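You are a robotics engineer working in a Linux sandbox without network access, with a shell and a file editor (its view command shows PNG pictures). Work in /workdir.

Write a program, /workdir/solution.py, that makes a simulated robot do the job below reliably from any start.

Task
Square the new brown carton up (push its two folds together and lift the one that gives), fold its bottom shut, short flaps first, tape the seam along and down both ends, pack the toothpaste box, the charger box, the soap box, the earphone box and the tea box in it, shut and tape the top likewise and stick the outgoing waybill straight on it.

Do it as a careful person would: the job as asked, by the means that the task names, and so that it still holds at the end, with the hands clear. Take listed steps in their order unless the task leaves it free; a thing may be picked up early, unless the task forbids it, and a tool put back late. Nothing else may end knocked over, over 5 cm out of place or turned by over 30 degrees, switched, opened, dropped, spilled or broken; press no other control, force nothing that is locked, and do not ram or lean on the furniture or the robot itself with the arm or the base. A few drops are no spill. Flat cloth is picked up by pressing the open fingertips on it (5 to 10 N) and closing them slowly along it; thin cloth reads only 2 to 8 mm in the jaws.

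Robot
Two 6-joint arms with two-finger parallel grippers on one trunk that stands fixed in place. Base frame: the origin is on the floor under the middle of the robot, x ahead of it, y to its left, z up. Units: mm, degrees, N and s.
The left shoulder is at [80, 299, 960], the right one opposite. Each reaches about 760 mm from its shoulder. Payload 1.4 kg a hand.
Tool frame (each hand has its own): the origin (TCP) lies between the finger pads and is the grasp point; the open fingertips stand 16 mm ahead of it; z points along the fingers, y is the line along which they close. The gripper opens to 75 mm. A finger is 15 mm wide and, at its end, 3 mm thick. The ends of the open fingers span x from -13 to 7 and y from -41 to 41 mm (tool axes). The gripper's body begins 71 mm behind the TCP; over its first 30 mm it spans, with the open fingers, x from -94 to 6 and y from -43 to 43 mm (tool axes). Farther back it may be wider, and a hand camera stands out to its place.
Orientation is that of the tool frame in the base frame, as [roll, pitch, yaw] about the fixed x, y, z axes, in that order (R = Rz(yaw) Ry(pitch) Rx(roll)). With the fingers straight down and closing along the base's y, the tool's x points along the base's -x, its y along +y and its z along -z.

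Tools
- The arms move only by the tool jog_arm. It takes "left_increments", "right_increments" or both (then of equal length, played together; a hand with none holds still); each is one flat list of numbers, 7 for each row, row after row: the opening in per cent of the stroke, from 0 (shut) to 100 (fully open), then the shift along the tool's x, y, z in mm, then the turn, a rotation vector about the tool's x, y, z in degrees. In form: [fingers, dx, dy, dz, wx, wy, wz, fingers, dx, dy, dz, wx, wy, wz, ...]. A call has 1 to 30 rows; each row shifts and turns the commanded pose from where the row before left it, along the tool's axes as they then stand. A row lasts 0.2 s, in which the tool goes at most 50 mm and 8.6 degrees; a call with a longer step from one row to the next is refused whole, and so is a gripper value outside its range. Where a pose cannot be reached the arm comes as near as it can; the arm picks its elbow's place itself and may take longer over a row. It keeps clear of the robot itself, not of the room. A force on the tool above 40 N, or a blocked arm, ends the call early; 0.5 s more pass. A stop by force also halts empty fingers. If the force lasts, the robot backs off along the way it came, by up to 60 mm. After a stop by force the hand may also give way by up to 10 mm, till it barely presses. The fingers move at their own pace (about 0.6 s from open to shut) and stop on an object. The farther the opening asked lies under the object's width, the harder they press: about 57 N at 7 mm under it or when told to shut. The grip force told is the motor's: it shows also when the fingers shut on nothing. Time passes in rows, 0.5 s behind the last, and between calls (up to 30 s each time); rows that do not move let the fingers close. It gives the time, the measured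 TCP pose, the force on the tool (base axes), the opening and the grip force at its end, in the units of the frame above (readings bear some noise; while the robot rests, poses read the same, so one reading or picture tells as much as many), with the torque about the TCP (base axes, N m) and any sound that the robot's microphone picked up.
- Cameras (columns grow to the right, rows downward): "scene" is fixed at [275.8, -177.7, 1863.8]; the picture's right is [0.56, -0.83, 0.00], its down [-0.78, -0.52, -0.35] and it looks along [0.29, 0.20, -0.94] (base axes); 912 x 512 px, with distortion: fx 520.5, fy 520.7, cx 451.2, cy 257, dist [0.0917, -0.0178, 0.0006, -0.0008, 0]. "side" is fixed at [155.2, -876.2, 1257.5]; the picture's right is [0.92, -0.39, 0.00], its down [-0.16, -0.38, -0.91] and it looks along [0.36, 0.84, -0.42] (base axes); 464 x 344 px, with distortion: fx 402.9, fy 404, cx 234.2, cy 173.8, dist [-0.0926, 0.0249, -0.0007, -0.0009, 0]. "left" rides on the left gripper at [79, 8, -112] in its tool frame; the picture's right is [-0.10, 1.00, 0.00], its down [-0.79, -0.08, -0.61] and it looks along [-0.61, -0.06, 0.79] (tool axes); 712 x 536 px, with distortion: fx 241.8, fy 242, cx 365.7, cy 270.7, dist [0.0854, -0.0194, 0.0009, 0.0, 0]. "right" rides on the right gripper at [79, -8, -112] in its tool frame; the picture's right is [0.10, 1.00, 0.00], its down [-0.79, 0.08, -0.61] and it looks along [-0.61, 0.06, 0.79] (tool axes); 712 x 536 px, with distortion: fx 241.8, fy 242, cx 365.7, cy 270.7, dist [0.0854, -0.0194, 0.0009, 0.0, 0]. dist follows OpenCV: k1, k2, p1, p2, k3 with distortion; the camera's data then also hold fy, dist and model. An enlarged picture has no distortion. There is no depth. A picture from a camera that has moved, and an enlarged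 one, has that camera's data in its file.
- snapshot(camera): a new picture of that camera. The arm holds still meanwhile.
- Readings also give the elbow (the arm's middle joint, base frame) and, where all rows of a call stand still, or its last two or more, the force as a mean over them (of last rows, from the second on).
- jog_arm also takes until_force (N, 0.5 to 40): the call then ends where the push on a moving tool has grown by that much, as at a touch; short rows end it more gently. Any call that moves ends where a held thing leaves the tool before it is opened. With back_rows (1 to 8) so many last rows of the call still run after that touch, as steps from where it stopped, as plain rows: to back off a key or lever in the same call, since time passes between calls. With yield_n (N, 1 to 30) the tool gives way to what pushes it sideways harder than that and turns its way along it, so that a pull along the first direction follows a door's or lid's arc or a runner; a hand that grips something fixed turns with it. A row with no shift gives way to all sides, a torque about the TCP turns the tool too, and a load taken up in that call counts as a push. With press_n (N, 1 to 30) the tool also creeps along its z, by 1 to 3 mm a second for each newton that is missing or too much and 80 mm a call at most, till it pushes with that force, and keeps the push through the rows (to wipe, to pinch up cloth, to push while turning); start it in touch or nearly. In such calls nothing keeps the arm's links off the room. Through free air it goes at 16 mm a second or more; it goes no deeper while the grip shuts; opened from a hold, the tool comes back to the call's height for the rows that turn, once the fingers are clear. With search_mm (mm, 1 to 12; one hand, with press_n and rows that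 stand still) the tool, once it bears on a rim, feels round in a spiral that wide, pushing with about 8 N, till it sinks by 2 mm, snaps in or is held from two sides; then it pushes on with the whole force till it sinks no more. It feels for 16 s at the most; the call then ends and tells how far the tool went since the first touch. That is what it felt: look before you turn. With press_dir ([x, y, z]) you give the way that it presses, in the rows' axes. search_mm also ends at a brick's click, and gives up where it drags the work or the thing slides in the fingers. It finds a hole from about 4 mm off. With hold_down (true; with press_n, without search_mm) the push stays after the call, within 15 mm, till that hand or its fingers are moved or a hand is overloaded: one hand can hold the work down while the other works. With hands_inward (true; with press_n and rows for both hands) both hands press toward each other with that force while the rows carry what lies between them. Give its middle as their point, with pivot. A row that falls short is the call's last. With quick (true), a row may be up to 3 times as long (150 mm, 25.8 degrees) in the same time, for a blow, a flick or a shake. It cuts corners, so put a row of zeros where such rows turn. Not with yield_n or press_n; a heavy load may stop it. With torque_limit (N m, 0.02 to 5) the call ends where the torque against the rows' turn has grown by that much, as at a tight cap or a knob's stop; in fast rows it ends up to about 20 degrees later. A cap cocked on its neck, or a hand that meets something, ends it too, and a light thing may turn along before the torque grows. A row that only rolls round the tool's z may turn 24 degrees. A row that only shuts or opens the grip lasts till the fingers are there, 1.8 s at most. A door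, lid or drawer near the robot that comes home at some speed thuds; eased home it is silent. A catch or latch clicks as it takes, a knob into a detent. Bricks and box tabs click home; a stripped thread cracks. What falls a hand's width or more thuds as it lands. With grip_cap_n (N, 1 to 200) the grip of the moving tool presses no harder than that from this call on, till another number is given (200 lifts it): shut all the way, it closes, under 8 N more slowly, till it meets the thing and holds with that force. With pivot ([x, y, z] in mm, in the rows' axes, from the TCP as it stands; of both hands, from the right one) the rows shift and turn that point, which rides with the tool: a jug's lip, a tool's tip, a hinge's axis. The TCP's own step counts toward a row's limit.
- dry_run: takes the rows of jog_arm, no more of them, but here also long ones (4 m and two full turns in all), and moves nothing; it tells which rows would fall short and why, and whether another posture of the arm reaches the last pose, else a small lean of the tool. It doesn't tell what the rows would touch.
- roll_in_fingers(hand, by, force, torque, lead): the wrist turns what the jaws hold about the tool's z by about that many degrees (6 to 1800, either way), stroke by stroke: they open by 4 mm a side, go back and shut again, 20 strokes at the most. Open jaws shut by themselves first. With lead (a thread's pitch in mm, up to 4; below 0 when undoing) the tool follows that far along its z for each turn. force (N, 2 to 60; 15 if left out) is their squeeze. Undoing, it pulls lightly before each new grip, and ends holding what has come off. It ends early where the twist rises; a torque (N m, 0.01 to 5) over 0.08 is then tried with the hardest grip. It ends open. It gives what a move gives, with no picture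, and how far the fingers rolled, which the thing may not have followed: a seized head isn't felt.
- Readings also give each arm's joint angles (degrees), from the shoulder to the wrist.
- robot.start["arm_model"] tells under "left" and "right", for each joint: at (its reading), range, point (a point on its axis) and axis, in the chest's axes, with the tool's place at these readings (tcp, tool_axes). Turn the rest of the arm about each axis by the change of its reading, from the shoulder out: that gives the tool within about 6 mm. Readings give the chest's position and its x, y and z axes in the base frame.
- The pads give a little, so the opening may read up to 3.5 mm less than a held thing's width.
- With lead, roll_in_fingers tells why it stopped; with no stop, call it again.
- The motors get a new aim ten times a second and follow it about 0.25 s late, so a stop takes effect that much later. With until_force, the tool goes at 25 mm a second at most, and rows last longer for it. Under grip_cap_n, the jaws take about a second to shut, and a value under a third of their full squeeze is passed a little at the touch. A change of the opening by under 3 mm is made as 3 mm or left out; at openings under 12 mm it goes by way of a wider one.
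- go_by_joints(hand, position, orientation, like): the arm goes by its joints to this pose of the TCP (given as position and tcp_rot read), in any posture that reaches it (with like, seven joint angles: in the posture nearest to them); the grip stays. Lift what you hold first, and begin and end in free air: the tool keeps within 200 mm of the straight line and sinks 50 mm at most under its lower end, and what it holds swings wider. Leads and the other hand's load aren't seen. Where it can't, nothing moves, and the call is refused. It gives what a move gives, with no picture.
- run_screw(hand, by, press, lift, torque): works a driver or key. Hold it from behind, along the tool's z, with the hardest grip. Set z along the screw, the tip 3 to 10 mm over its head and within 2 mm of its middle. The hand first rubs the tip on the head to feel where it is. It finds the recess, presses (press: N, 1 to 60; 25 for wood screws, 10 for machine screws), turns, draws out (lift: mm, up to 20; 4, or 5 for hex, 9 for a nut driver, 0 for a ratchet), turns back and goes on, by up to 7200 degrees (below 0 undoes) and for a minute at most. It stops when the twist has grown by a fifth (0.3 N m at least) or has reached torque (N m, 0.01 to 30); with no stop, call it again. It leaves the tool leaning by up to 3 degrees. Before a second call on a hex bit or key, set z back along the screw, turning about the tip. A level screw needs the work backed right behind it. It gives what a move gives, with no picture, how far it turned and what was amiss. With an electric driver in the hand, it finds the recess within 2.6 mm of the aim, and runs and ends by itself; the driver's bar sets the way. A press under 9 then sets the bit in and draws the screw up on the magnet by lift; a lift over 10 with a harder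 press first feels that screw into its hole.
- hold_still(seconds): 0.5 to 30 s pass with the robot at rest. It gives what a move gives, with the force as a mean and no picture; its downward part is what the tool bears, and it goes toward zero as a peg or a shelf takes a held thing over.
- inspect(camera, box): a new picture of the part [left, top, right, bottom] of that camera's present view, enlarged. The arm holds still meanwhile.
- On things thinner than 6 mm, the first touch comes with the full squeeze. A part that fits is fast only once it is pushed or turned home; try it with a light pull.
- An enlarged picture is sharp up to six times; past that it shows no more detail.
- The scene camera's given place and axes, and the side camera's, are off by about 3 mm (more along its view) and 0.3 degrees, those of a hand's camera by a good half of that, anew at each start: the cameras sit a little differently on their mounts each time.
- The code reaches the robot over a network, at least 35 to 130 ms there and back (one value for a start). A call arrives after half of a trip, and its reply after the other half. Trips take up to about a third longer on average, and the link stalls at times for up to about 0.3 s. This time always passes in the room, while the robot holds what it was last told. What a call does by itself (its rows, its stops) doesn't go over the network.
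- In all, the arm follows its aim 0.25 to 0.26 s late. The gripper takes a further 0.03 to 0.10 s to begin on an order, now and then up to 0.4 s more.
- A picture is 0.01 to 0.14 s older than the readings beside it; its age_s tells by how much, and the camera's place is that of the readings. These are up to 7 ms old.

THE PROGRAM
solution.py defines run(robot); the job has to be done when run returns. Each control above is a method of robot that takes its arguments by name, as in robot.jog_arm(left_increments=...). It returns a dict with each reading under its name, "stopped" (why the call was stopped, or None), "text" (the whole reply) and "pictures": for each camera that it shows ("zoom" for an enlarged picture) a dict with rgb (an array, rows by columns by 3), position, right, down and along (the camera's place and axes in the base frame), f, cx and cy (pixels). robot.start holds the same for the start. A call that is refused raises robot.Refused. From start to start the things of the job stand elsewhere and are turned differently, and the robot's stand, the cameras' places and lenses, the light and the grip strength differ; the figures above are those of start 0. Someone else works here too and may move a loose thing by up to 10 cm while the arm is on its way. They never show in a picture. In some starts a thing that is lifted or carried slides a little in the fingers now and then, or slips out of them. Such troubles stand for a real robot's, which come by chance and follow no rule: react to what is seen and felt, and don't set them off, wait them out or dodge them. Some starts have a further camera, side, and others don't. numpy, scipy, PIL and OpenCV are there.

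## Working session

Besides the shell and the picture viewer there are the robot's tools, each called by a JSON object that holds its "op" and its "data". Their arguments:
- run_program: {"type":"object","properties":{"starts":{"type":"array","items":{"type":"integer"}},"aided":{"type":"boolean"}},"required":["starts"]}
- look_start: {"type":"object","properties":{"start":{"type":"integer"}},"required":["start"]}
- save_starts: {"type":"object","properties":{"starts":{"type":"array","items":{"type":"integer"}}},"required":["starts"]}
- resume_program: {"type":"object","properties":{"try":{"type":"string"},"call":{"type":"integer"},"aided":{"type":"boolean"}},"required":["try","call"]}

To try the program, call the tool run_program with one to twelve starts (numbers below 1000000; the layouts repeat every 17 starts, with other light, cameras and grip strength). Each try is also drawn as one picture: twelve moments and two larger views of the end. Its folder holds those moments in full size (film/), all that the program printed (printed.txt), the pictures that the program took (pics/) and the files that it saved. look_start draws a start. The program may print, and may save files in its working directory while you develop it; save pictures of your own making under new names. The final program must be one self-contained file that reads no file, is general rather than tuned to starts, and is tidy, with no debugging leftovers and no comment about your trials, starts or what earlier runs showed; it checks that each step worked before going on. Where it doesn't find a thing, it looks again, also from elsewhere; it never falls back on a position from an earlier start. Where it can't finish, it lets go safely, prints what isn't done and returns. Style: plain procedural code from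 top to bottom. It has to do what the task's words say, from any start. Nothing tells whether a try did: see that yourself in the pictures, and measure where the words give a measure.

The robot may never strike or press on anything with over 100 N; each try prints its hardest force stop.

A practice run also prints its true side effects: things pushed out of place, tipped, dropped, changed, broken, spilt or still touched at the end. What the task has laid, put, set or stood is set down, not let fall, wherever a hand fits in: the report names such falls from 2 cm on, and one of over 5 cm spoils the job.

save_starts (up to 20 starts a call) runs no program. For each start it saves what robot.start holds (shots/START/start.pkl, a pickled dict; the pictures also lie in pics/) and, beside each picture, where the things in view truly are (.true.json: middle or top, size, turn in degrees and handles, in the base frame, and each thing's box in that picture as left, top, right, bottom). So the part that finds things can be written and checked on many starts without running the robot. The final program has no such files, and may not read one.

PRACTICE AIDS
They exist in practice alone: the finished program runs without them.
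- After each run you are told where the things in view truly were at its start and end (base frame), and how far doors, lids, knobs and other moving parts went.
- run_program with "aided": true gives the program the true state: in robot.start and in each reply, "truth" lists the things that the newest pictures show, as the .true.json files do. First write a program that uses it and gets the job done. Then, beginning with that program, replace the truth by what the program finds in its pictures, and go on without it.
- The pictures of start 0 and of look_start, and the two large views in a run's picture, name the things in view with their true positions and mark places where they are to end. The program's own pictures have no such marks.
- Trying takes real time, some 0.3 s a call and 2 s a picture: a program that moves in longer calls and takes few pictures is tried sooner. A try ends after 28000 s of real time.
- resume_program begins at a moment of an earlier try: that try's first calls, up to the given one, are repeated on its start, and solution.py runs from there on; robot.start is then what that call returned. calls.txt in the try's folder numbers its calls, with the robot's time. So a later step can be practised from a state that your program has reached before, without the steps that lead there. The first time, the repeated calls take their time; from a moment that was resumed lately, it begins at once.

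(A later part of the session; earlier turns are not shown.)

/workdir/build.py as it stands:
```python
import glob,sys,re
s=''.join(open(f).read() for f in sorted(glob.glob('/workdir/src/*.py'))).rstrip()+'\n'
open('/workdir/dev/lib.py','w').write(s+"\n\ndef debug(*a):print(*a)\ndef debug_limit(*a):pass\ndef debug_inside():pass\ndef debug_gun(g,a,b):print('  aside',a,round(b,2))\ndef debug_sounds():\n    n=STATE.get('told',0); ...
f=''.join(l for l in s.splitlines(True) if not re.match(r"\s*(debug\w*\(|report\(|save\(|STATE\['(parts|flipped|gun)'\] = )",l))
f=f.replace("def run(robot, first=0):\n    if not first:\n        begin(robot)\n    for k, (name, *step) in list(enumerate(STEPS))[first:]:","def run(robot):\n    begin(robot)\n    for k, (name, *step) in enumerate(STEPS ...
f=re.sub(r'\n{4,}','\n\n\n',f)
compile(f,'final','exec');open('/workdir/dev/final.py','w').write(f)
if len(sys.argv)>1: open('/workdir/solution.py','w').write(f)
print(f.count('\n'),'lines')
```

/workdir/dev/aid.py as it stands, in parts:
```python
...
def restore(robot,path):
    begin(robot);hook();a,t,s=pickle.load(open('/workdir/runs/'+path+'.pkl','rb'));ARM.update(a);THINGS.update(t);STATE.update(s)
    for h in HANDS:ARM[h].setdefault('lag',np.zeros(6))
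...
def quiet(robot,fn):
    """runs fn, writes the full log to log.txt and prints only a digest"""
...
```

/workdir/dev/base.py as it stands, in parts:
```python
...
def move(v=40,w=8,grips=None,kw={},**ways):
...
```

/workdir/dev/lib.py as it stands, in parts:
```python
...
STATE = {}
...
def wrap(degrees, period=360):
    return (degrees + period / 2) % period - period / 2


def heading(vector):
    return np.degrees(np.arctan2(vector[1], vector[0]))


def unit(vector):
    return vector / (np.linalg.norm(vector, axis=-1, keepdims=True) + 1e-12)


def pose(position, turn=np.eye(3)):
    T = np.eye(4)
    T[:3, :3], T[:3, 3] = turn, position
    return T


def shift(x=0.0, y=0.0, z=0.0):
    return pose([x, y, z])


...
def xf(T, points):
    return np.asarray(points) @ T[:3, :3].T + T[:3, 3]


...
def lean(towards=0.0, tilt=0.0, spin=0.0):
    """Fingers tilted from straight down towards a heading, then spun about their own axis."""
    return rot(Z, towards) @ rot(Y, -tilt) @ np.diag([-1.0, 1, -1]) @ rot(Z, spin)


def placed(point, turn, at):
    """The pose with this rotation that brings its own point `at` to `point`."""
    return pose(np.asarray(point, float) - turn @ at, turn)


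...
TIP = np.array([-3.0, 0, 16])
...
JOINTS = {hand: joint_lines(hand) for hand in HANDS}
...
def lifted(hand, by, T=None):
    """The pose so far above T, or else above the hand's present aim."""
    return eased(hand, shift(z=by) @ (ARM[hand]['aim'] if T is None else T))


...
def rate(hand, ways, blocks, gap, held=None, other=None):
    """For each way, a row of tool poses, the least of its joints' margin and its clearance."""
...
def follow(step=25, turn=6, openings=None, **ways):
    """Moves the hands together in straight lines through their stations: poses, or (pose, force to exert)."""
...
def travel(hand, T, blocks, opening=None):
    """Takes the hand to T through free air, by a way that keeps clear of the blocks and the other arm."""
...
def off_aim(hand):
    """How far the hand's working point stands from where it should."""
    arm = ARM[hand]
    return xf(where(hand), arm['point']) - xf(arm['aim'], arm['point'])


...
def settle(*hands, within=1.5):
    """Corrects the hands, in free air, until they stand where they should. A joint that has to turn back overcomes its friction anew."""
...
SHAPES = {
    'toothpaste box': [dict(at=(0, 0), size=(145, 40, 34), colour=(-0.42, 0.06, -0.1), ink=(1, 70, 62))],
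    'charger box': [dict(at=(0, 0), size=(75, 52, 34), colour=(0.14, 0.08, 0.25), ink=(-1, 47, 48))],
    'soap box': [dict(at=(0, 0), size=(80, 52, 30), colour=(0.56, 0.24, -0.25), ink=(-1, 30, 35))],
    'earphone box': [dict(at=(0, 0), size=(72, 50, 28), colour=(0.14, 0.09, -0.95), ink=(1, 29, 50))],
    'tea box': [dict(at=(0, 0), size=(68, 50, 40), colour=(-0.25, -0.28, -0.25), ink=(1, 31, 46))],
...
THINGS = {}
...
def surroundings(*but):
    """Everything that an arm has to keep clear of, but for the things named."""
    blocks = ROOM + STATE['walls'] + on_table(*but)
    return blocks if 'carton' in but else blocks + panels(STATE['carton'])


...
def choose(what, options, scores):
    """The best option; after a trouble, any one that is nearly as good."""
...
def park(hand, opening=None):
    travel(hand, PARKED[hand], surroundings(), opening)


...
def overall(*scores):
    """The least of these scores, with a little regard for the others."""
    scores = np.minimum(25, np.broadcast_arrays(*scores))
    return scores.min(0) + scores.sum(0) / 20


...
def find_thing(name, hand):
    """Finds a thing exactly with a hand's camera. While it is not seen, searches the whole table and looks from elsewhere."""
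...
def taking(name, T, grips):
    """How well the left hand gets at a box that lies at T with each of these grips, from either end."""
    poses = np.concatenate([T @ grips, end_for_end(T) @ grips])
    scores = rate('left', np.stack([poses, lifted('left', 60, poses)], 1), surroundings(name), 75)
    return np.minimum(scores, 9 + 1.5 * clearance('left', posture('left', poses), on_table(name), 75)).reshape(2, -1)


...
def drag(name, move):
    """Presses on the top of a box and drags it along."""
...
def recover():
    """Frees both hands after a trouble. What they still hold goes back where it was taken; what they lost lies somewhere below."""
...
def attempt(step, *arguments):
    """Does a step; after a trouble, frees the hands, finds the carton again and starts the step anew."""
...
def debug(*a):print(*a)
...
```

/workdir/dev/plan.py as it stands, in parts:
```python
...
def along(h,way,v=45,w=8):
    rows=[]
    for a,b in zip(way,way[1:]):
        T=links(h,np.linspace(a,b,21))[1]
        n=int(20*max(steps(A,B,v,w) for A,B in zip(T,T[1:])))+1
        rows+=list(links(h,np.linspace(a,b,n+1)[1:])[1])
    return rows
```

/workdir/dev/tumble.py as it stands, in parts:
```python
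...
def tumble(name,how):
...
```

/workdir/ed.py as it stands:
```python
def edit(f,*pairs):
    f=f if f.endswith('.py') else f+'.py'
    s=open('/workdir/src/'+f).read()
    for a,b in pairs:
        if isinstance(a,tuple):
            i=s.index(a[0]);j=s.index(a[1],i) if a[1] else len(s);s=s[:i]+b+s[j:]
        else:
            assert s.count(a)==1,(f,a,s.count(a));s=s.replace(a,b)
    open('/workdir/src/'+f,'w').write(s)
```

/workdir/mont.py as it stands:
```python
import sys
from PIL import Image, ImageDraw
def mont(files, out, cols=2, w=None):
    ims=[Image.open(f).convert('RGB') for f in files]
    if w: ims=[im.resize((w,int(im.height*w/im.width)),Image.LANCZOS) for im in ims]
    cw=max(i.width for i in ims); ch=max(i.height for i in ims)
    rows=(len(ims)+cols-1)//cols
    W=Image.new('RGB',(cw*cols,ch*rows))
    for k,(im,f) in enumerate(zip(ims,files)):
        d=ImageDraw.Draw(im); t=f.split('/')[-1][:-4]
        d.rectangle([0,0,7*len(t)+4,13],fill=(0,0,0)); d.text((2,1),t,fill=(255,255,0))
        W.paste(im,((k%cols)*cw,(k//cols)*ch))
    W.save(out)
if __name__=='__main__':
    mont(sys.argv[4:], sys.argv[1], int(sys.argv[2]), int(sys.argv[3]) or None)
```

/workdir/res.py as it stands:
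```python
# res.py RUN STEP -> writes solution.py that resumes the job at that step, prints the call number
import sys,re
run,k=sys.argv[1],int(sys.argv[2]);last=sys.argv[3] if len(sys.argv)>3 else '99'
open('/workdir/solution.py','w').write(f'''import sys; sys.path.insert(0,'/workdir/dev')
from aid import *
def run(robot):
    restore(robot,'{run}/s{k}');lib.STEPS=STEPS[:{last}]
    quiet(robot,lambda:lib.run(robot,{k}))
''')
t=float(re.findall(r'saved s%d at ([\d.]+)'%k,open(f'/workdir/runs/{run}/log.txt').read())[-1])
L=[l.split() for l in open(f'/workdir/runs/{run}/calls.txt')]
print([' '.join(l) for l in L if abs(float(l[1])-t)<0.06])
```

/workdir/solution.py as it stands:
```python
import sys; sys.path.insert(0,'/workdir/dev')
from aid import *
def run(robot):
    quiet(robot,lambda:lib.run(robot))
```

```bash
cd /workdir && for f in runs/165_*/log.txt; do echo "== $f"; grep -n -A2 "^slide" $f | cut -c1-110 | grep -v "^--"; grep "again\|cut short" $f | cut -c1-110 | tr '\n' ';'; echo; done; sed -n '/STEP 12/,$p' runs/165_start1124/log.txt | cut -c1-140
```

```text
== runs/165_start1105/log.txt
again pick;again lower 2;again lower 4;again pick;again pick;
== runs/165_start1107/log.txt
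240:slide 63 58 [  2. -80.]
241-  print 0.88 scene [676. 403. 775.]
242-  near charger box 0.67 [1. 3.] -1
again lower 1;
== runs/165_start1108/log.txt
303:slide 68 68 [-26.  37.]
304-  print 0.91 scene [546.  86. 775.]
305-  near tea box 0.66 [-1. -0.] 0
again lower 1;again lower 8;again lower 4;again: the tape does not run from end to end;
== runs/165_start1111/log.txt
245:slide 63 35 [-41.  19.]
246-drag a box 63 24
247-press on a box 26 68
again pick;again lower 2;
== runs/165_start1114/log.txt
232:slide 45 -99 [  6. -80.]
233-drag a box 45 27
234-press on a box 10 50
248:slide 45 46 [-16. -42.]
249-  print 0.84 left [232. 314. 775.]
250-  near toothpaste box 0.63 [ 1. -0.] -2
251:slide 47 46 [  7. -80.]
252-  print 0.9 scene [224. 242. 775.]
253-  near toothpaste box 0.41 [-2.  2.] -2
254:slide 68 41 [ -2. -45.]
255-drag a box 68 27
256-press on a box 24 1
cut short: 32 stopped in row 6 (left hand): the held thing left the tool; the commanded pose is now the measur;again: stopped in row 6 (left hand): the held thing left the tool; the commanded pose is now the measured one;again lower 12;again lower 12;again lower 11;
== runs/165_start1115/log.txt
247:slide 68 68 [-36. -27.]
248-  print 0.88 left [636. 167. 775.]
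249-  near charger box 0.64 [-1.  0.] 2
250:slide 68 68 [-44. -67.]
251-  print 0.85 left [636. 112. 775.]
252-  near charger box 0.64 [ 1. -1.] -3
276:slide 68 55 [-69.  40.]
277-  print 0.91 scene [679. 400. 775.]
278-  near soap box 0.65 [-0.  5.] -2
279:slide 67 19 [-10. -44.]
280-drag a box 67 24
281-press on a box 30 33
again lower 2;cut short: 11 stopped in row 1 (right hand): the force on the tool passed its limit at 40 N (the readings are ;
== runs/165_start1121/log.txt
356:slide 68 68 [-44.  -7.]
357-  print 0.91 left [612. 368. 775.]
358-  near tea box 0.7 [0. 0.] 3
again: the tape does not run from end to end;again lower 1;
== runs/165_start1122/log.txt
again lower 12;again lower 12;again set [ 5. -3. 19.];
== runs/165_start1124/log.txt
250:slide 66 62 [  4. -80.]
251-  print 0.85 left [714. 478. 775.]
252-  near charger box 0.66 [ 1. -1.] -3
253:slide 31 19 [-22.  39.]
254-drag a box 31 24
255-press on a box 29 39
again push;again: the charger box is not to be seen;again: the charger box is not to be seen;again: the charger box is not to be seen;again: the charger box is not to be seen;again: the charger box is not to be seen;
== runs/165_start1132/log.txt
250:slide 68 68 [-63. -49.]
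251-  print 0.89 scene [639. 150. 775.]
252-  near charger box 0.66 [-0.  2.] -3
276:slide 68 59 [-70.  39.]
277-  print 0.89 scene [674. 404. 775.]
278-  near soap box 0.65 [1. 0.] 2
279:slide 64 22 [-44.  67.]
280-drag a box 64 24
281-press on a box 30 33
again: the carton does not slide;
STEP 12 pack the charger box
  near charger box 0.66 [-1.  0.] 0
  near charger box 0.66 [1. 0.] 1
slide 66 62 [  4. -80.]
  print 0.85 left [714. 478. 775.]
  near charger box 0.66 [ 1. -1.] -3
slide 31 19 [-22.  39.]
drag a box 31 24
press on a box 29 39
  print 0.69 scene [667. 448. 775.]
  near charger box 0.33 [3. 5.] 0
  near charger box 0.36 [20.  8.] -6
  near charger box 0.31 [-142.    4.] -61
  near charger box 0.37 [24.  9.] -6
again: the charger box is not to be seen
  found [410. -43.] 139.7 91.9 [ 0.  0.  0.  0. 90. 90. 90. 90.] 0.99
rest th 92.4 [418 -46 802] az 141 xz -0 Z [  0   0 100] fl [1 0 1 0] [-2 -1 -4] [-3  2  2] give 6 3
  print 0.69 scene [667. 448. 775.]
  near charger box 0.36 [16. 17.] 0
  near charger box 0.39 [15. 25.] -6
  near charger box 0.3 [ 78. 103.] 60
  near charger box 0.38 [24.  9.] -6
again: the charger box is not to be seen
  found [410. -44.] 139.8 92.3 [ 0.  0.  0.  0. 90. 90. 90. 90.] 0.99
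rest th 92.4 [418 -46 802] az 141 xz -0 Z [  0   0 100] fl [1 0 1 0] [-1 -1 -4] [-2  2  1] give 6 3
  print 0.69 scene [667. 448. 775.]
  near charger box 0.34 [3. 5.] 0
  near charger box 0.38 [14. 25.] -6
  near charger box 0.29 [ -3. 102.] 60
  near charger box 0.37 [24.  9.] -6
again: the charger box is not to be seen
  found [410. -43.] 140.0 91.8 [ 0.  0.  0.  0. 90. 90. 90. 90.] 0.99
rest th 92.4 [418 -46 802] az 141 xz -0 Z [  0   0 100] fl [1 0 1 0] [-2 -2 -2] [-6  2  0] give 5 0
  print 0.68 scene [667. 448. 775.]
  near charger box 0.37 [16. 17.] 0
  near charger box 0.39 [15. 25.] -6
  near charger box 0.29 [  3. 102.] 60
  near charger box 0.37 [25.  8.] -4
again: the charger box is not to be seen
  found [410. -43.] 139.7 91.4 [ 0.  0.  0.  0. 90. 90. 90. 90.] 0.98
rest th 92.4 [418 -46 802] az 141 xz -0 Z [  0   0 100] fl [1 0 1 0] [-3 -4 -3] [-4  1 -2] give 6 2
  print 0.69 scene [667. 448. 775.]
  near charger box 0.34 [3. 5.] 0
  near charger box 0.4 [15. 24.] -6
  near charger box 0.3 [ -0. 102.] 60
  near charger box 0.37 [26.  9.] 0
again: the charger box is not to be seen
Stopped: the charger box is not to be seen. Not done: pack the charger box; pack the soap box; pack the earphone box; pack the tea box; fold
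```

```bash
cd /workdir && cat pk.py; grep -n "saved s12" runs/165_start1124/log.txt; awk '$2>1020 && $2<1150' runs/165_start1124/calls.txt | grep -v jog_arm | head -40; head -3 runs/165_start1124/trace.txt
```

```text
import sys,os,glob
def pics(run):
    L=[l.split() for l in open(f'/workdir/runs/{run}/calls.txt')]
    C=[float(l[1]) for l in L if l[-1] in('snapshot','inspect')]
    P=sorted((f for f in os.listdir(f'/workdir/runs/{run}/pics') if f.endswith('png') and not f.startswith('000')),key=lambda f:int(f.split('_')[0]))
    return C,P
if __name__=='__main__':
    C,P=pics(sys.argv[1]);print(len(C),len(P))
    print(*[f'{t}:{p[:-4]}' for t,p in zip(C,P) if float(sys.argv[2])<=t<=float(sys.argv[3])])
246:saved s12 at 902.7
786 1020.2 s hold_still
787 1020.3 s snapshot
789 1022.8 s hold_still
790 1023.0 s snapshot
792 1029.2 s hold_still
793 1029.3 s snapshot
795 1032.7 s snapshot
797 1035.2 s hold_still
798 1035.3 s snapshot
800 1038.4 s hold_still
801 1038.5 s snapshot
803 1041.1 s hold_still
804 1041.2 s snapshot
806 1044.9 s hold_still
807 1045.0 s snapshot
809 1051.2 s hold_still
810 1051.3 s snapshot
812 1054.5 s snapshot
814 1057.8 s hold_still
815 1057.9 s snapshot
817 1061.0 s hold_still
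818 1061.1 s snapshot
820 1063.6 s hold_still
821 1063.7 s snapshot
823 1069.3 s hold_still
824 1069.4 s snapshot
826 1072.8 s snapshot
828 1075.3 s hold_still
829 1075.5 s snapshot
831 1078.5 s hold_still
832 1078.6 s snapshot
834 1081.1 s hold_still
835 1081.2 s snapshot
837 1084.9 s hold_still
838 1085.0 s snapshot
849 1102.0 s inspect
850 1102.2 s snapshot
851 1102.3 s snapshot
853 1103.3 s snapshot
855 1107.8 s hold_still
1.2 travel<survey<attempt l at [202 300 994] off [-1  0  0] give 5 F [ 3 -3  3] gap 74.9 dq [ 0 -1  1  1 -1 -1]
3.5 travel<survey<attempt r at [ 203 -299  990] off [ 0  1 -4] give 6 F [3 1 2] gap 74.9 dq [-1 -1  0  2 -1 -1]
7.8 travel<tour<survey l at [419 244 917] off [-2 -1 -4] give 2 F [-3 -1  1] gap 74.9 dq [ 0  1  0  0 -1 -1]
```

```bash
cd /workdir && python pk.py 165_start1124 900 1025; awk '$1>900 && $1<1025' runs/165_start1124/trace.txt | grep "rake\|drag\|slide" | cut -c1-170
```

```text
437 437
902.8:741_zoom 903.1:742_scene 903.2:743_side 903.3:744_scene 903.5:745_side 903.6:746_scene 903.7:747_left 908.3:750_left 910.9:753_left 935.5:763_scene 940.1:766_right 943.3:769_left 946.5:772_right 950.9:775_right 954.8:777_zoom 960.0:780_left 962.3:783_left 984.3:791_scene 987.9:794_right 991.1:797_left 994.3:800_right 997.9:803_right 1001.8:805_zoom 1007.0:808_left 1009.4:811_left 1013.5:813_scene 1017.0:816_right 1020.3:819_left 1023.0:822_right
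921.4 travel<rake<slide_nearer l at [626 524 806] off [-2  1 -4] give 6 F [2 0 2] gap 22.4 dq [0 1 0 0 0 0]
922.2 settle<rake<slide_nearer l at [625 523 807] off [-3  0 -3] give 15 F [-3 -1 -1] gap 22.4 dq [ 0 -1 -1  0  0  0]
923.0 settle<rake<slide_nearer l at [630 524 812] off [2 1 2] give 15 F [-3 -2  0] gap 22.4 dq [ 0 -1 -1  0  0  0]
923.9 settle<rake<slide_nearer l at [626 523 809] off [-2  0 -1] give 7 F [ 6  2 -2] gap 22.4 dq [ 0 -1  0  0  0  0]
924.7 settle<rake<slide_nearer l at [626 523 808] off [-2  0 -2] give 10 F [3 1 0] gap 22.4 dq [ 0 -1  0 -1  0  0]
926.5 follow<rake<slide_nearer l at [625 523 769] off [-3  0 -1] give 5 F [0 1 2] gap 22.4 dq [0 1 0 0 0 0]
930.8 follow<rake<slide_nearer l at [636 434 806] off [-1  0 -4] give 17 F [ 2  0 -2] gap 22.4 dq [ 0 -2 -1  1  0  0]
971.8 travel<drag<slide_nearer l at [718 483 807] off [-1 -1 -2] give 8 F [-5 -2  2] gap 0.0 dq [0 1 0 0 0 0]
972.6 settle<drag<slide_nearer l at [717 482 806] off [-2 -1 -3] give 15 F [-1  0 -2] gap 0.0 dq [ 0 -1 -1  1  0  0]
973.4 settle<drag<slide_nearer l at [719 484 810] off [0 1 1] give 14 F [-2 -1 -1] gap 0.0 dq [ 0 -1 -1  1  0  0]
975.3 follow<drag<slide_nearer l at [725 488 791] off [ 6  4 15] give 78 F [1 0 6] gap 0.0 dq [ 0  4  1  6  1 -1]
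979.7 follow<drag<slide_nearer l at [654 437 812] off [ 0  1 -8] give 18 F [ 0  1 -2] gap 0.0 dq [ 0 -2  0  1  0  0]
```

```bash
cd /workdir && P=runs/165_start1124/pics; python mont.py view/m.png 2 700 $P/746_scene.png $P/753_left.png $P/763_scene.png $P/791_scene.png $P/777_zoom.png $P/805_zoom.png
```

```text
(no output)
```

View /workdir/view/m.png

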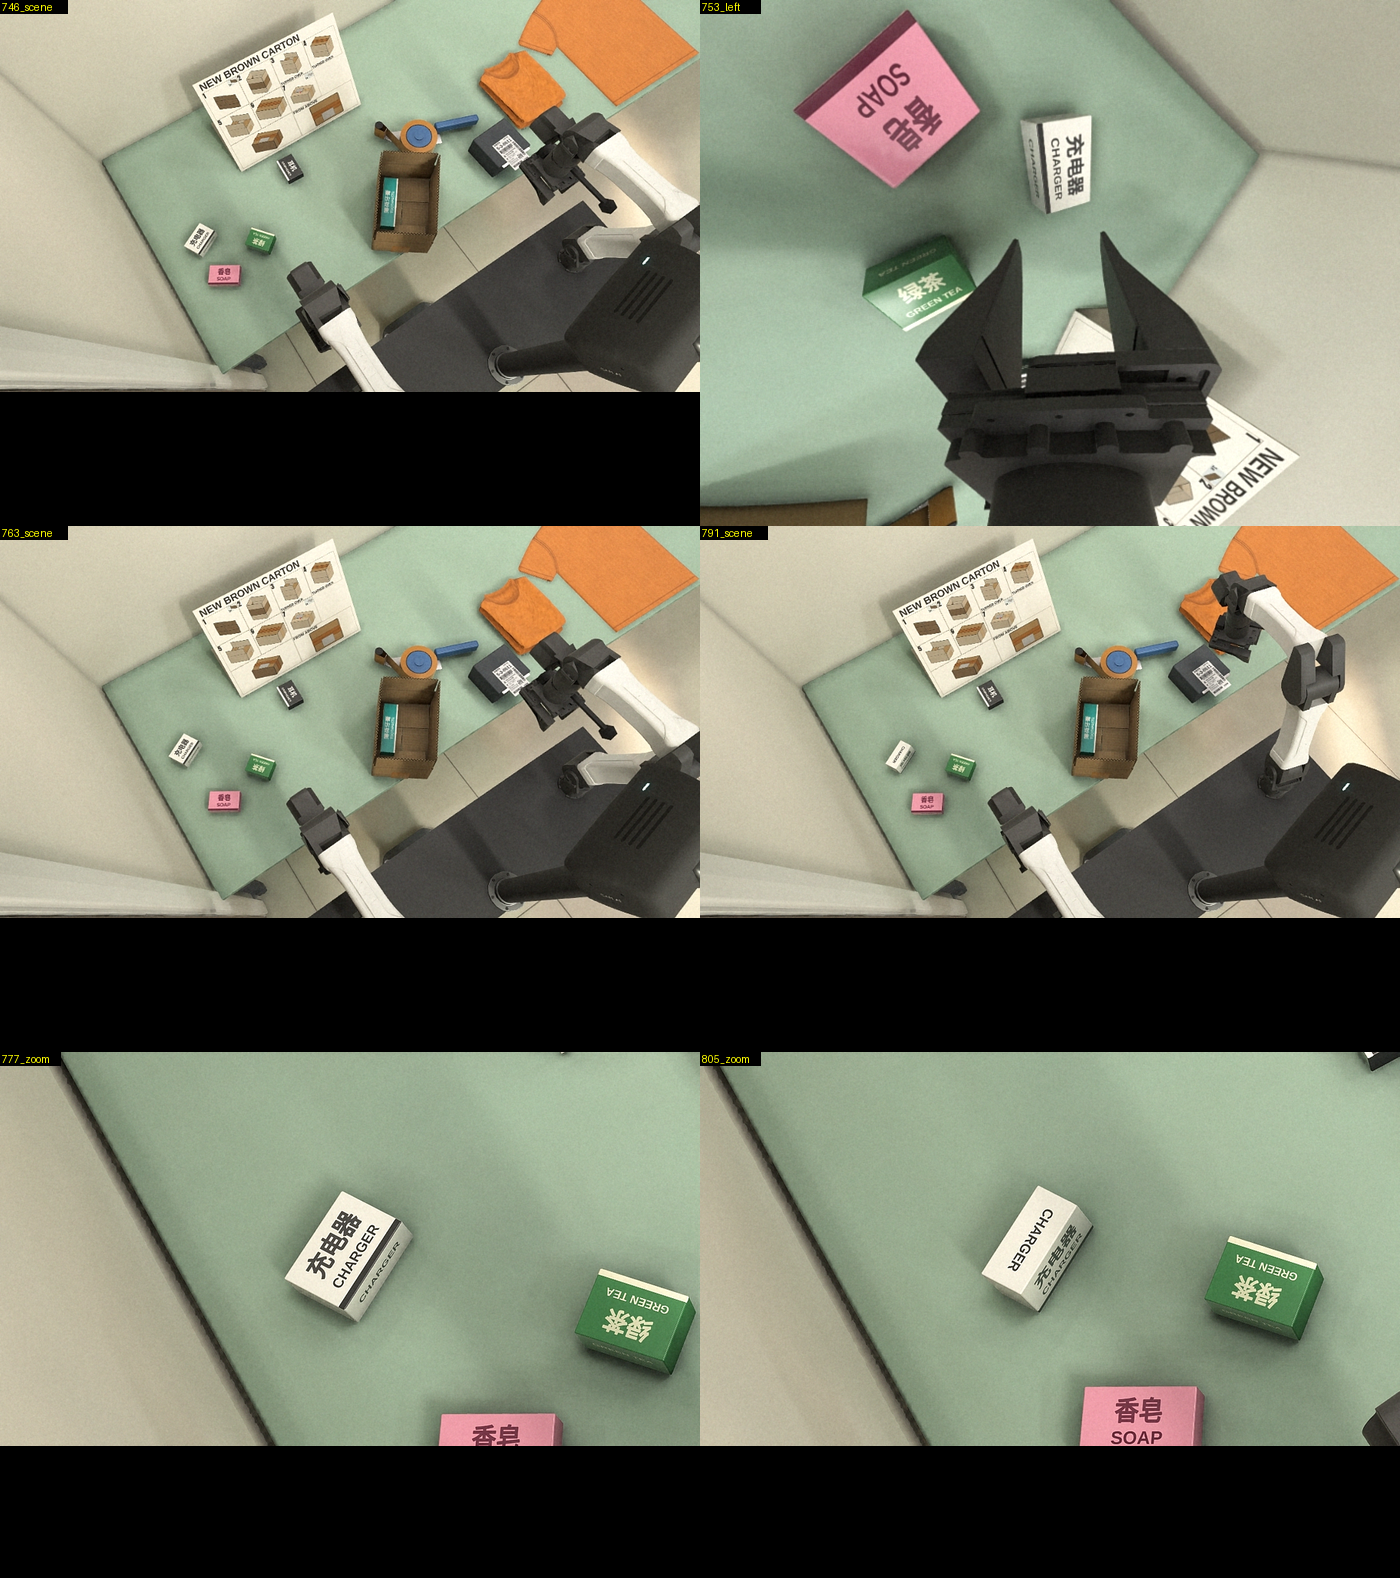

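```bash
cd /workdir && python - <<'EOF'
from ed import edit
edit('k_pack',(('def drag(name, move):','def slide_nearer'),'''def drag(name, move):
    """Presses on a box and drags it along. Where they can, the fingers reach over its hind edge, so that it neither tips nor stays behind."""
    T, size = THINGS[name], np.array(SHAPES[name][0]['size'])
    away, back = heading(T[:3, 3] - JOINTS['left'][0][0]), -unit(move[:3, 3])
    over = 13 + np.min(size[:2] / 2 / (np.abs(back @ T[:3, :2]) + 1e-3))
    options = [(reach, aside, tilt, spin) for reach in (0, over) for aside in range(-30, 31, 10) for tilt in range(0, 71, 10) for spin in (-90, 0, 90)
               if not reach or abs(wrap(away + aside - heading(back))) < 50 and tilt > 20]
    presses = [placed(xf(T, size[2] * Z) + reach * back - 4 * Z * bool(reach), lean(away + aside, tilt, spin), TIP) for reach, aside, tilt, spin in options]
    fits = rate('left', [[shift(z=29) @ P, P, move @ P] for P in presses], surroundings(name), 0)
    press = choose('press on a box', presses, overall(fits) + 25 * (fits > 2) * [bool(reach) for reach, *_ in options] - [4 * P[2, 2] for P in presses])
    debug('  ', options[int(np.argmin([np.abs(P - press).sum() for P in presses]))])
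    travel('left', shift(z=29) @ press, surroundings(), 0)
    settle('left')
    follow(6, left=(shift(z=-8) @ press, -5 * Z))
    press = shift(z=min(off_aim('left')[2] - 8, 6)) @ press
    follow(8, left=[(press, -5 * Z), (move @ press, 2.5 * unit(move[:3, 3]) - 5 * Z), move @ press, lifted('left', 40, move @ press)])


'''))
edit('i_pick',('if score > 0.64:',"if score > 0.74 + 0.02 * STATE['retries']:"))
EOF
python build.py; python res.py 165_start1124 12 13; sed -n '/STEP 11/,/STEP 12/p' runs/165_start1114/log.txt | cut -c1-130
```

```text
2620 lines
['708 902.7 s jog_arm']
STEP 11 pack the toothpaste box
  near toothpaste box 0.65 [ 1. -0.] -1
  near toothpaste box 0.64 [-1.  0.] 1
slide 45 -99 [  6. -80.]
drag a box 45 27
press on a box 10 50
  print 0.78 left [229. 312. 775.]
  near toothpaste box 0.63 [0. 0.] 3
fetch a box 4 (0, 45)
  near toothpaste box 0.6 [-3. -1.] 1
  alike 0.96 752.0
  alike 0.94 556.0
  gap 39.4 [-2.9 -4.2 -0.4]
cut short: 32 stopped in row 6 (left hand): the held thing left the tool; the commanded pose is now the measured one
again: stopped in row 6 (left hand): the held thing left the tool; the commanded pose is now the measured one
  found [409. -48.] 141.2 92.6 [ 0.  0.  0.  0. 90. 90. 90. 90.] 1.0
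rest th 92.4 [417 -42 802] az 142 xz -0 Z [  0   0 100] fl [1 0 1 1] [-1  0  1] [-3  3 -5] give 3 5
  print 0.78 left [246. 342. 775.]
  near toothpaste box 0.64 [-1. -0.] 3
slide 45 46 [-16. -42.]
  print 0.84 left [232. 314. 775.]
  near toothpaste box 0.63 [ 1. -0.] -2
slide 47 46 [  7. -80.]
  print 0.9 scene [224. 242. 775.]
  near toothpaste box 0.41 [-2.  2.] -2
slide 68 41 [ -2. -45.]
drag a box 68 27
press on a box 24 1
  print 0.86 scene [249. 174. 775.]
  near toothpaste box 0.44 [-1. -3.] -2
fetch a box 13 (0, 87)
  near toothpaste box 0.63 [1. 3.] 0
  alike 0.95 947.0
  alike 0.94 894.0
  gap 39.4 [-0.6  0.2 -0.3]
put a box down 24 2068
  near toothpaste box 0.64 [2. 4.] 1
pack a box 9 (0, 121)
  near toothpaste box 0.61 [0. 1.] 0
  alike 0.94 754.0
  alike 0.87 835.0
  gap 39.4 [1.2 0.3 0.3]
above th 92.4 [417 -42 803] az 142 xz 0 Z [  0   0 100] fl [1 0 1 1] [-1  0 -1] [-1  1 -5] give 12 5
in th 92.4 [417 -42 803] az 142 xz 0 Z [  0   0 100] fl [1 0 1 1] [-1  1  4] [-1  1 -4] give 7 5
out th 92.4 [417 -42 803] az 142 xz 0 Z [  0   0 100] fl [1 0 1 1] [ 0 -1 -2] [-1  1 -4] give 11 5
  found [409. -48.] 141.8 92.5 [ 0.  0.  0.  0. 90. 90. 90. 90.] 0.97
rest th 92.4 [417 -42 802] az 142 xz -0 Z [  0   0 100] fl [1 0 1 1] [0 1 1] [-3  3 -3] give 6 9
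inside ('too', [-21, -33, 19], 0, 0)
saved s12 at 1223.4
STEP 12 pack the charger box
```

{"op": "resume_program", "data": {"try": "165_start1124", "call": 708, "aided": true}}

```text
start 1124: the program ran to its end; ended at 1203 s after 214 calls; force stops 0; side effects: none; picture: runs/166_start1124/film.png
truly, at the start (base frame, mm): toothpaste box middle [387.0, 363.0, 767.0], turned 108.0 degrees; new brown carton inside top [465.0, 152.0, 828.0], turned -91.0 degrees; charger box middle [661.0, 464.0, 767.0], turned -62.0 degrees; soap box middle [537.0, 459.0, 765.0], turned -123.0 degrees; earphone box middle [710.0, 148.0, 764.0], turned 177.0 degrees; tea box middle [566.0, 330.0, 770.0], turned 38.0 degrees; outgoing waybill middle [380.0, -389.0, 825.0], turned -87.0 degrees; new brown carton back bottom flap middle [417.0, 3.0, 761.0], turned to 0.0 degrees (shut 90.0, open 0.0); new brown carton right bottom flap middle [420.0, -32.0, 754.0], turned to -0.0 degrees (shut 90.0, open 0.0); new brown carton left bottom flap middle [425.0, 188.0, 758.0], turned to 0.0 degrees (shut 90.0, open 0.0); new brown carton back wall middle [506.0, 1.0, 761.0], turned to 178.0 degrees (shut 90.0, open 0.0); new brown carton right wall middle [505.0, -35.0, 754.0], turned to 2.0 degrees (shut 90.0, open 0.0); new brown carton front bottom flap middle [421.0, 153.0, 752.0], turned to 0.0 degrees (shut 90.0, open 0.0); door lever middle [189.0, 622.0, 1021.0], turned to -0.0 degrees (shut 0.0, open 40.0); new brown carton left wall middle [510.0, 186.0, 758.0], turned to 2.0 degrees (shut 90.0, open 0.0); new brown carton back top flap middle [595.0, -2.0, 761.0], turned to 0.0 degrees (shut 90.0, open 0.0)
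truly, at the end (base frame, mm): new brown carton middle [465.0, 15.0, 802.0], turned -39.0 degrees; toothpaste box middle [458.0, -27.0, 774.0], turned -39.0 degrees; new brown carton inside top [416.0, -44.0, 758.0], turned -39.0 degrees; charger box middle [664.0, 437.0, 767.0], turned -60.0 degrees; soap box middle [537.0, 459.0, 765.0], turned -123.0 degrees; earphone box middle [710.0, 148.0, 764.0], turned 177.0 degrees; tea box middle [566.0, 330.0, 770.0], turned 38.0 degrees; outgoing waybill middle [380.0, -389.0, 825.0], turned -87.0 degrees; new brown carton back top flap middle [373.0, -107.0, 891.0], turned to 1.3 degrees (shut 90.0, open 0.0); door lever middle [189.0, 622.0, 1021.0], turned to -0.0 degrees (shut 0.0, open 40.0); label feeder middle [416.0, -387.0, 787.0], turned -87.0 degrees; new brown carton left top flap middle [333.0, 24.0, 887.0], turned to 0.9 degrees (shut 90.0, open 0.0); new brown carton back wall middle [372.0, -107.0, 802.0], turned to 92.4 degrees (shut 90.0, open 0.0); new brown carton left wall middle [332.0, 25.0, 802.0], turned to 87.6 degrees (shut 90.0, open 0.0); new brown carton right top flap middle [505.0, -117.0, 887.0], turned to -0.0 degrees (shut 90.0, open 0.0); new brown carton back bottom flap middle [397.0, -78.0, 752.0], turned to 90.1 degrees (shut 90.0, open 0.0)
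truly, parts that move: new brown carton back bottom flap turns from 90 (shut) to 0 (open) degrees: 0 at the start, -10.3 to 90.4 on the way, 90.1 at the end; new brown carton right bottom flap turns from 90 (shut) to 0 (open) degrees: -0 at the start, -0.6 to 149.7 on the way, 89.9 at the end; new brown carton left bottom flap turns from 90 (shut) to 0 (open) degrees: 0 at the start, 0 to 150.6 on the way, 89.9 at the end; new brown carton back wall turns from 90 (shut) to 0 (open) degrees: 178 at the start, 45 to 178 on the way, 92.4 at the end; new brown carton right wall turns from 90 (shut) to 0 (open) degrees: 2 at the start, 2 to 135 on the way, 87.6 at the end; new brown carton front bottom flap turns from 90 (shut) to 0 (open) degrees: 0 at the start, -0.2 to 90.4 on the way, 90.2 at the end; door lever turns from 0 (shut) to 40 (open) degrees: -0 at the start, -0 to -0 on the way, -0 at the end; new brown carton left wall turns from 90 (shut) to 0 (open) degrees: 2 at the start, 2 to 135 on the way, 87.6 at the end
STEP 12 pack the charger box | cuts 0 retries 5 | Stopped: no room to fetch a box.
```

```bash
cd /workdir && cut -c1-130 runs/166_start1124/log.txt; grep "rake\|drag" runs/166_start1124/trace.txt | cut -c1-150
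```

```text
STEP 12 pack the charger box
  near charger box 0.66 [-1.  0.] 1
  near charger box 0.66 [ 0. -1.] -1
slide 65 61 [  3. -80.]
  print 0.85 left [714. 478. 775.]
  near charger box 0.66 [ 1. -1.] -3
slide 26 19 [-22.  39.]
drag a box 26 24
press on a box 48 234
   (np.float64(39.168890048085586), 20, 50, -90)
  print 0.87 scene [654. 438. 775.]
  near charger box 0.66 [7. 7.] -1
fetch a box -22 (0, 87)
again: no room to fetch a box
  found [410. -43.] 139.7 91.8 [ 0.  0.  0.  0. 90. 90. 90. 90.] 0.99
rest th 92.4 [418 -46 802] az 141 xz -0 Z [  0   0 100] fl [1 0 1 0] [-2 -1 -2] [-4  2 -3] give 5 3
  print 0.87 scene [654. 438. 775.]
  near charger box 0.67 [6. 6.] -1
fetch a box -22 (0, 87)
again: no room to fetch a box
  found [410. -43.] 139.6 91.7 [ 0.  0.  0.  0. 90. 90. 90. 90.] 0.99
rest th 92.4 [418 -46 802] az 141 xz -0 Z [  0   0 100] fl [1 0 1 0] [-2  0  0] [-5  3  1] give 3 1
  print 0.87 scene [654. 438. 775.]
  near charger box 0.66 [7. 7.] -1
fetch a box -22 (0, 87)
again: no room to fetch a box
  found [410. -43.] 139.7 92.2 [ 0.  0.  0.  0. 90. 90. 90. 90.] 0.99
rest th 92.4 [418 -46 802] az 141 xz -0 Z [  0   0 100] fl [1 0 1 0] [ 0  1 -2] [-2  5 -6] give 6 7
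  print 0.87 scene [654. 438. 775.]
  near charger box 0.67 [6. 6.] -1
fetch a box -22 (0, 87)
again: no room to fetch a box
  found [410. -43.] 139.6 91.5 [ 0.  0.  0.  0. 90. 90. 90. 90.] 0.97
rest th 92.4 [418 -46 802] az 141 xz -0 Z [  0   0 100] fl [1 0 1 0] [-5 -1 -1] [-5  2 -3] give 2 2
  print 0.87 scene [654. 438. 775.]
  near charger box 0.67 [7. 6.] -1
fetch a box -22 (0, 87)
again: no room to fetch a box
Stopped: no room to fetch a box. Not done: pack the charger box
920.6 travel<rake<slide_nearer l at [626 524 806] off [-2  2 -4] give 6 F [-2 -1  2] gap 22.4 dq [0 0 0 0 0 1]
921.4 settle<rake<slide_nearer l at [628 521 809] off [ 0 -2 -1] give 14 F [-1 -1 -2] gap 22.4 dq [ 0 -1 -1  1 -1  0]
922.3 settle<rake<slide_nearer l at [630 524 812] off [2 1 2] give 15 F [-4 -1 -2] gap 22.4 dq [ 0 -1  0  0 -1  0]
923.1 settle<rake<slide_nearer l at [627 522 808] off [-1  0 -2] give 8 F [ 0 -1  0] gap 22.4 dq [ 0 -1  0  1  0  0]
923.9 settle<rake<slide_nearer l at [628 523 809] off [ 0  0 -1] give 12 F [ 6  2 -1] gap 22.4 dq [ 0 -1  0  0  0  0]
925.8 follow<rake<slide_nearer l at [627 523 772] off [-1  1  2] give 7 F [ 0 -1  2] gap 22.4 dq [0 1 0 0 0 0]
930.0 follow<rake<slide_nearer l at [636 433 808] off [ 0 -1 -2] give 18 F [-1  1 -3] gap 22.4 dq [ 0 -2  0  1  0  0]
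972.0 travel<drag<slide_nearer l at [751 507 805] off [ 0  1 -4] give 8 F [-11  -3   2] gap 0.0 dq [0 0 1 0 1 0]
972.8 settle<drag<slide_nearer l at [748 506 801] off [-3  0 -8] give 11 F [ 9  2 -2] gap 0.0 dq [ 0 -1  0  1  1  0]
973.7 settle<drag<slide_nearer l at [748 506 801] off [-3 -1 -8] give 23 F [-5 -2 -1] gap 0.0 dq [ 0 -1 -1  0  0  0]
974.5 settle<drag<slide_nearer l at [755 509 818] off [4 2 9] give 17 F [-2 -1 -1] gap 0.0 dq [ 0 -1  0  0  0  0]
975.3 settle<drag<slide_nearer l at [753 508 814] off [2 1 5] give 9 F [ 8  2 -1] gap 0.0 dq [ 0 -1  1  1  0  0]
977.4 follow<drag<slide_nearer l at [756 511 786] off [ 5  4 14] give 73 F [-7 -3  8] gap 0.0 dq [ 0  3  1  5 -1 -1]
982.4 follow<drag<slide_nearer l at [690 460 828] off [3 1 2] give 20 F [-1  0  0] gap 0.0 dq [ 0 -2  0  0  0  0]
```

```bash
cd /workdir && python - <<'EOF'
from ed import edit
edit('k_pack',("""    find_thing(name, 'left')
    moves = [pose(far""","    moves = [pose(far"),
("""    for slides in range(4):
""","""    for slides in range(5):
        find_thing(name, 'left')
"""),("if slides == 3 or taking(name, THINGS[name], grips).max() >= 4:","if slides == 4 or taking(name, THINGS[name], grips).max() >= 5 + 2 * STATE['retries']:"))
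EOF
python build.py; python res.py 165_start1124 12 14; cat dev/tumble.py
```

```text
2620 lines
['708 902.7 s jog_arm']
from aid import *
import lib
DATA=[]
def record(name,tag):
    park('left');t=truths(('scene','side')).get(name)
    if not t:look_from('left',THINGS[name][:3,3],(300,340),surroundings());t=truths(('left',))[name];park('left')
    print(tag,name,t['centre'],t['yaw'],t.get('tilt'),t.get('size'))
    P=np.array(t['centre'],float);V=[look('scene'),look('scene',P,120)]
    for c in range(4):V+=look_from('left',P,(260,300,340),surroundings(name)+[block(P,0,[100,100,100])],c)
    park('left')
    for v in V:v.pop('tint',None)
    DATA.append((name,t,V,dict(THINGS)));pickle.dump(DATA,open('tumble.pkl','wb'));return t
def tumble(name,how):
    options=[(slant,spin,roll) for slant in range(-60,61,10) for spin in (0,180) for roll in (0,)]
    grips=np.array([box_grip(name,0,*o) for o in options])
    if taking(name,THINGS[name],grips).max()<6 and 'ink' in SHAPES[name][0]:bring_near(name)
    grip=pick('left',name,lambda:best_of('fetch a box',name,grips,[12-abs(s)/10 for s,_,r in options]))
    L,W,H=SHAPES[name][0]['size'];best=None
    C=[(pose([x,y,TABLE],rot(Z,yaw)),shift(z=(W if how=='side' else L)/2+up)@pose([0,0,0],rot(X if how=='side' else Y,s*85))@shift(z=-H/2)@grip,up)
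       for x in range(420,621,25) for y in range(240,int(STATE['left'])-70,25) for yaw in range(0,360,30) for s in(1,-1) for up in(8,25,45,65)]
    f=rate('left',[[T@M,T@M@shift(z=-50)] for T,M,_ in C],surroundings(),75)
    for k in np.flatnonzero(f>3):f[k]=100+min(f[k],8)+min(room_for([block(C[k][0][:3,3],0,[90,90,10])]),20)+min(0,apart([block(C[k][0][:3,3],0,[90,90,10])],[footprint(STATE['carton'])]))-C[k][2]/3
    T,M,up=C[np.argmax(f)];print('up',up,f.max().round())
    travel('left',lifted('left',60,T@M),surroundings());settle('left');follow(8,left=T@M)
    let_go('left',(W+14)/.75);THINGS[name]=T;follow(8,left=[T@M@shift(z=-50),lifted('left',40,T@M@shift(z=-50))])
def set_true(name,t):
    L,W,H=FLAT[name]['size'];h=2*(t['centre'][2]-TABLE)
    size=min(((L,W,H),(L,H,W),(W,H,L)),key=lambda s:abs(s[2]-h))
    SHAPES[name]=[dict(at=(0,0),size=size,colour=FLAT[name]['colour'])]
    THINGS[name]=pose([*t['centre'][:2],TABLE],rot(Z,t['yaw']))
    if size[2]==L:
        v=[look('scene',np.array(t['centre'],float),120)]
        THINGS[name]=search(name,v,THINGS[name][:2,3],(10,10),range(0,180,10))[1]
    return size!=(L,W,H)
def go(hows):
    for name,how in zip(BOXES,hows):
        try:
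            tumble(name,how if how!='both' else 'end')
            if how=='both':
                set_true(name,record(name,'end'));tumble(name,'end')
            for k in range(3):
                t=record(name,how if not k else 'after')
                if not set_true(name,t):break
                bring_near(name)
        except Exception:
            import traceback;print(traceback.format_exc());recover();print('-')
```

{"op": "resume_program", "data": {"try": "165_start1124", "call": 708, "aided": true}}

```text
start 1124: the program ran to its end; ended at 1263 s after 271 calls; force stops 0; side effects: none; picture: runs/167_start1124/film.png
truly, at the start (base frame, mm): toothpaste box middle [387.0, 363.0, 767.0], turned 108.0 degrees; new brown carton inside top [465.0, 152.0, 828.0], turned -91.0 degrees; charger box middle [661.0, 464.0, 767.0], turned -62.0 degrees; soap box middle [537.0, 459.0, 765.0], turned -123.0 degrees; earphone box middle [710.0, 148.0, 764.0], turned 177.0 degrees; tea box middle [566.0, 330.0, 770.0], turned 38.0 degrees; outgoing waybill middle [380.0, -389.0, 825.0], turned -87.0 degrees; new brown carton back bottom flap middle [417.0, 3.0, 761.0], turned to 0.0 degrees (shut 90.0, open 0.0); new brown carton right bottom flap middle [420.0, -32.0, 754.0], turned to -0.0 degrees (shut 90.0, open 0.0); new brown carton left bottom flap middle [425.0, 188.0, 758.0], turned to 0.0 degrees (shut 90.0, open 0.0); new brown carton back wall middle [506.0, 1.0, 761.0], turned to 178.0 degrees (shut 90.0, open 0.0); new brown carton right wall middle [505.0, -35.0, 754.0], turned to 2.0 degrees (shut 90.0, open 0.0); new brown carton front bottom flap middle [421.0, 153.0, 752.0], turned to 0.0 degrees (shut 90.0, open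 0.0); door lever middle [189.0, 622.0, 1021.0], turned to -0.0 degrees (shut 0.0, open 40.0); new brown carton left wall middle [510.0, 186.0, 758.0], turned to 2.0 degrees (shut 90.0, open 0.0); new brown carton back top flap middle [595.0, -2.0, 761.0], turned to 0.0 degrees (shut 90.0, open 0.0)
truly, at the end (base frame, mm): new brown carton middle [466.0, 19.0, 802.0], turned -39.0 degrees; toothpaste box middle [460.0, -23.0, 774.0], turned -39.0 degrees; new brown carton inside top [417.0, -41.0, 758.0], turned -39.0 degrees; charger box middle [384.0, -47.0, 773.0], turned 142.0 degrees; soap box middle [445.0, -99.0, 772.0], turned 139.0 degrees; earphone box middle [710.0, 148.0, 764.0], turned 177.0 degrees; tea box middle [566.0, 330.0, 770.0], turned 38.0 degrees; outgoing waybill middle [380.0, -389.0, 825.0], turned -87.0 degrees; new brown carton back top flap middle [374.0, -103.0, 891.0], turned to 1.3 degrees (shut 90.0, open 0.0); door lever middle [189.0, 622.0, 1021.0], turned to -0.0 degrees (shut 0.0, open 40.0); new brown carton left top flap middle [332.0, 29.0, 887.0], turned to -1.4 degrees (shut 90.0, open 0.0); label feeder middle [416.0, -387.0, 787.0], turned -87.0 degrees; new brown carton back wall middle [373.0, -104.0, 802.0], turned to 92.5 degrees (shut 90.0, open 0.0); new brown carton left wall middle [333.0, 28.0, 802.0], turned to 87.5 degrees (shut 90.0, open 0.0); new brown carton right top flap middle [506.0, -114.0, 887.0], turned to -0.0 degrees (shut 90.0, open 0.0); new brown carton back bottom flap middle [398.0, -75.0, 752.0], turned to 90.0 degrees (shut 90.0, open 0.0)
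truly, parts that move: new brown carton back bottom flap turns from 90 (shut) to 0 (open) degrees: 0 at the start, 0 to 90.1 on the way, 90 at the end; new brown carton right bottom flap turns from 90 (shut) to 0 (open) degrees: -0 at the start, -0 to 89.9 on the way, 89.8 at the end; new brown carton left bottom flap turns from 90 (shut) to 0 (open) degrees: 0 at the start, 0 to 89.9 on the way, 89.8 at the end; new brown carton back wall turns from 90 (shut) to 0 (open) degrees: 178 at the start, 92.4 to 178 on the way, 92.5 at the end; new brown carton right wall turns from 90 (shut) to 0 (open) degrees: 2 at the start, 2 to 87.6 on the way, 87.5 at the end; new brown carton front bottom flap turns from 90 (shut) to 0 (open) degrees: 0 at the start, 0 to 90.2 on the way, 90.1 at the end; door lever turns from 0 (shut) to 40 (open) degrees: -0 at the start, -0 to -0 on the way, -0 at the end; new brown carton left wall turns from 90 (shut) to 0 (open) degrees: 2 at the start, 2 to 87.6 on the way, 87.5 at the end
STEP 13 pack the soap box | cuts 0 retries 1 | Done.
```

```bash
cd /workdir && cut -c1-130 runs/167_start1124/log.txt
```

```text
STEP 12 pack the charger box
  near charger box 0.66 [-1. -1.] 0
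  near charger box 0.66 [0. 0.] 0
slide 65 61 [  3. -80.]
  print 0.85 left [714. 478. 775.]
  near charger box 0.66 [ 1. -0.] -3
slide 28 19 [-22.  39.]
drag a box 28 24
press on a box 48 234
   (np.float64(39.168890048085586), 20, 50, -90)
  print 0.86 scene [652. 438. 775.]
  near charger box 0.67 [7. 6.] -1
slide 68 63 [  5. -45.]
  print 0.86 scene [672. 408. 775.]
  near charger box 0.66 [6. 1.] 3
  near charger box 0.66 [-2.  3.] 0
fetch a box 9 (0, 145)
  near charger box 0.64 [ 6. -8.] -1
  alike 0.95 151.0
  alike 0.0 0.0
  gap 53.1 [-0.4 -1.2  2.3]
put a box down 30 219
  near charger box 0.65 [-1. -5.] 1
pack a box 6 (0, 11)
  near charger box 0.63 [-1. -3.] -1
  alike 0.94 184.0
  alike 0.84 152.0
  gap 51.8 [2.9 0.1 1.9]
above th 92.4 [419 -46 802] az 141 xz 0 Z [  0   0 100] fl [1 0 1 0] [-1  1  0] [-1  4 -1] give 2 4
stuck th 92.4 [418 -46 803] az 141 xz 0 Z [  0   0 100] fl [1 0 1 0] [-2  0 10] [-1  4 -1] give 6 4
again lower 4
in th 92.4 [418 -46 803] az 140 xz -0 Z [  0   0 100] fl [1 0 1 0] [ 1 -2  7] [-1  4 -1] give 9 3
shoved th 92.5 [417 -45 803] az 140 xz 0 Z [  0   0 100] fl [1 0 1 0] [ 8 -5  2] [-1  4 -2] give 15 3
out th 92.5 [417 -45 802] az 140 xz 0 Z [  0   0 100] fl [-1  0  1  0] [-1  3 -4] [-1  4 -2] give 8 3
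  found [408. -42.] 139.5 91.7 [ 0.  0.  0.  0. 90. 90. 90. 90.] 0.99
rest th 92.5 [417 -45 802] az 140 xz -0 Z [  0   0 100] fl [-1  0  1  0] [-2  0 -4] [-7  2  0] give 5 1
inside ('too', [-19, -40, 19], 0, 0) ('cha', [24, 25, 17], 4, 4)
saved s13 at 1191.6
STEP 13 pack the soap box
  near soap box 0.68 [-1. -2.] 1
  near soap box 0.69 [ 1. -2.] -1
pack a box 8 (1, 347)
  near soap box 0.67 [1. 5.] 0
  alike 0.96 255.0
  alike 0.88 179.0
  gap 51.5 [ 1.   0.2 -0. ]
above th 92.5 [417 -45 802] az 140 xz 0 Z [  0   0 100] fl [-1  0  1  0] [0 0 1] [-8  2 -1] give 4 2
in th 92.5 [417 -45 803] az 140 xz 0 Z [  0   0 100] fl [-1  0  1  0] [0 1 2] [-8  2 -1] give 16 2
out th 92.5 [419 -43 802] az 141 xz -0 Z [  0   0 100] fl [-1  0  1  0] [ 3  0 -3] [-8  3 -1] give 13 3
  found [411. -40.] 139.7 91.7 [ 0.  0.  0.  0. 90. 90. 90. 90.] 0.96
rest th 92.5 [419 -43 802] az 141 xz -0 Z [  0   1 100] fl [-1  0  1  0] [-5  1 -1] [-9  3 -1] give 2 3
inside ('too', [-19, -41, 19], 0, 0) ('cha', [25, 25, 17], 1, 4) ('soa', [-55, 27, 16], -2, 0)
saved s14 at 1261.6
Done.
```

```bash
cd /workdir && python res.py 165_start1122 12 16 && cat > solution.py <<'EOF'
import sys; sys.path.insert(0,'/workdir/dev')
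from aid import *
from tumble import tumble
def go():
    for name,how in (('charger box','side'),('soap box','end'),('earphone box','side'),('tea box','side')):
        STATE['retries']=0
        try:
            tumble(name,how);park('left');print('TUMBLED',name,how)
            attempt(pack_box,name)
        except Exception:
            import traceback;print(traceback.format_exc());recover()
    print('end')
def run(robot):
    restore(robot,'165_start1122/s12')
    quiet(robot,go)
EOF
```

```text
['702 815.3 s jog_arm']
```

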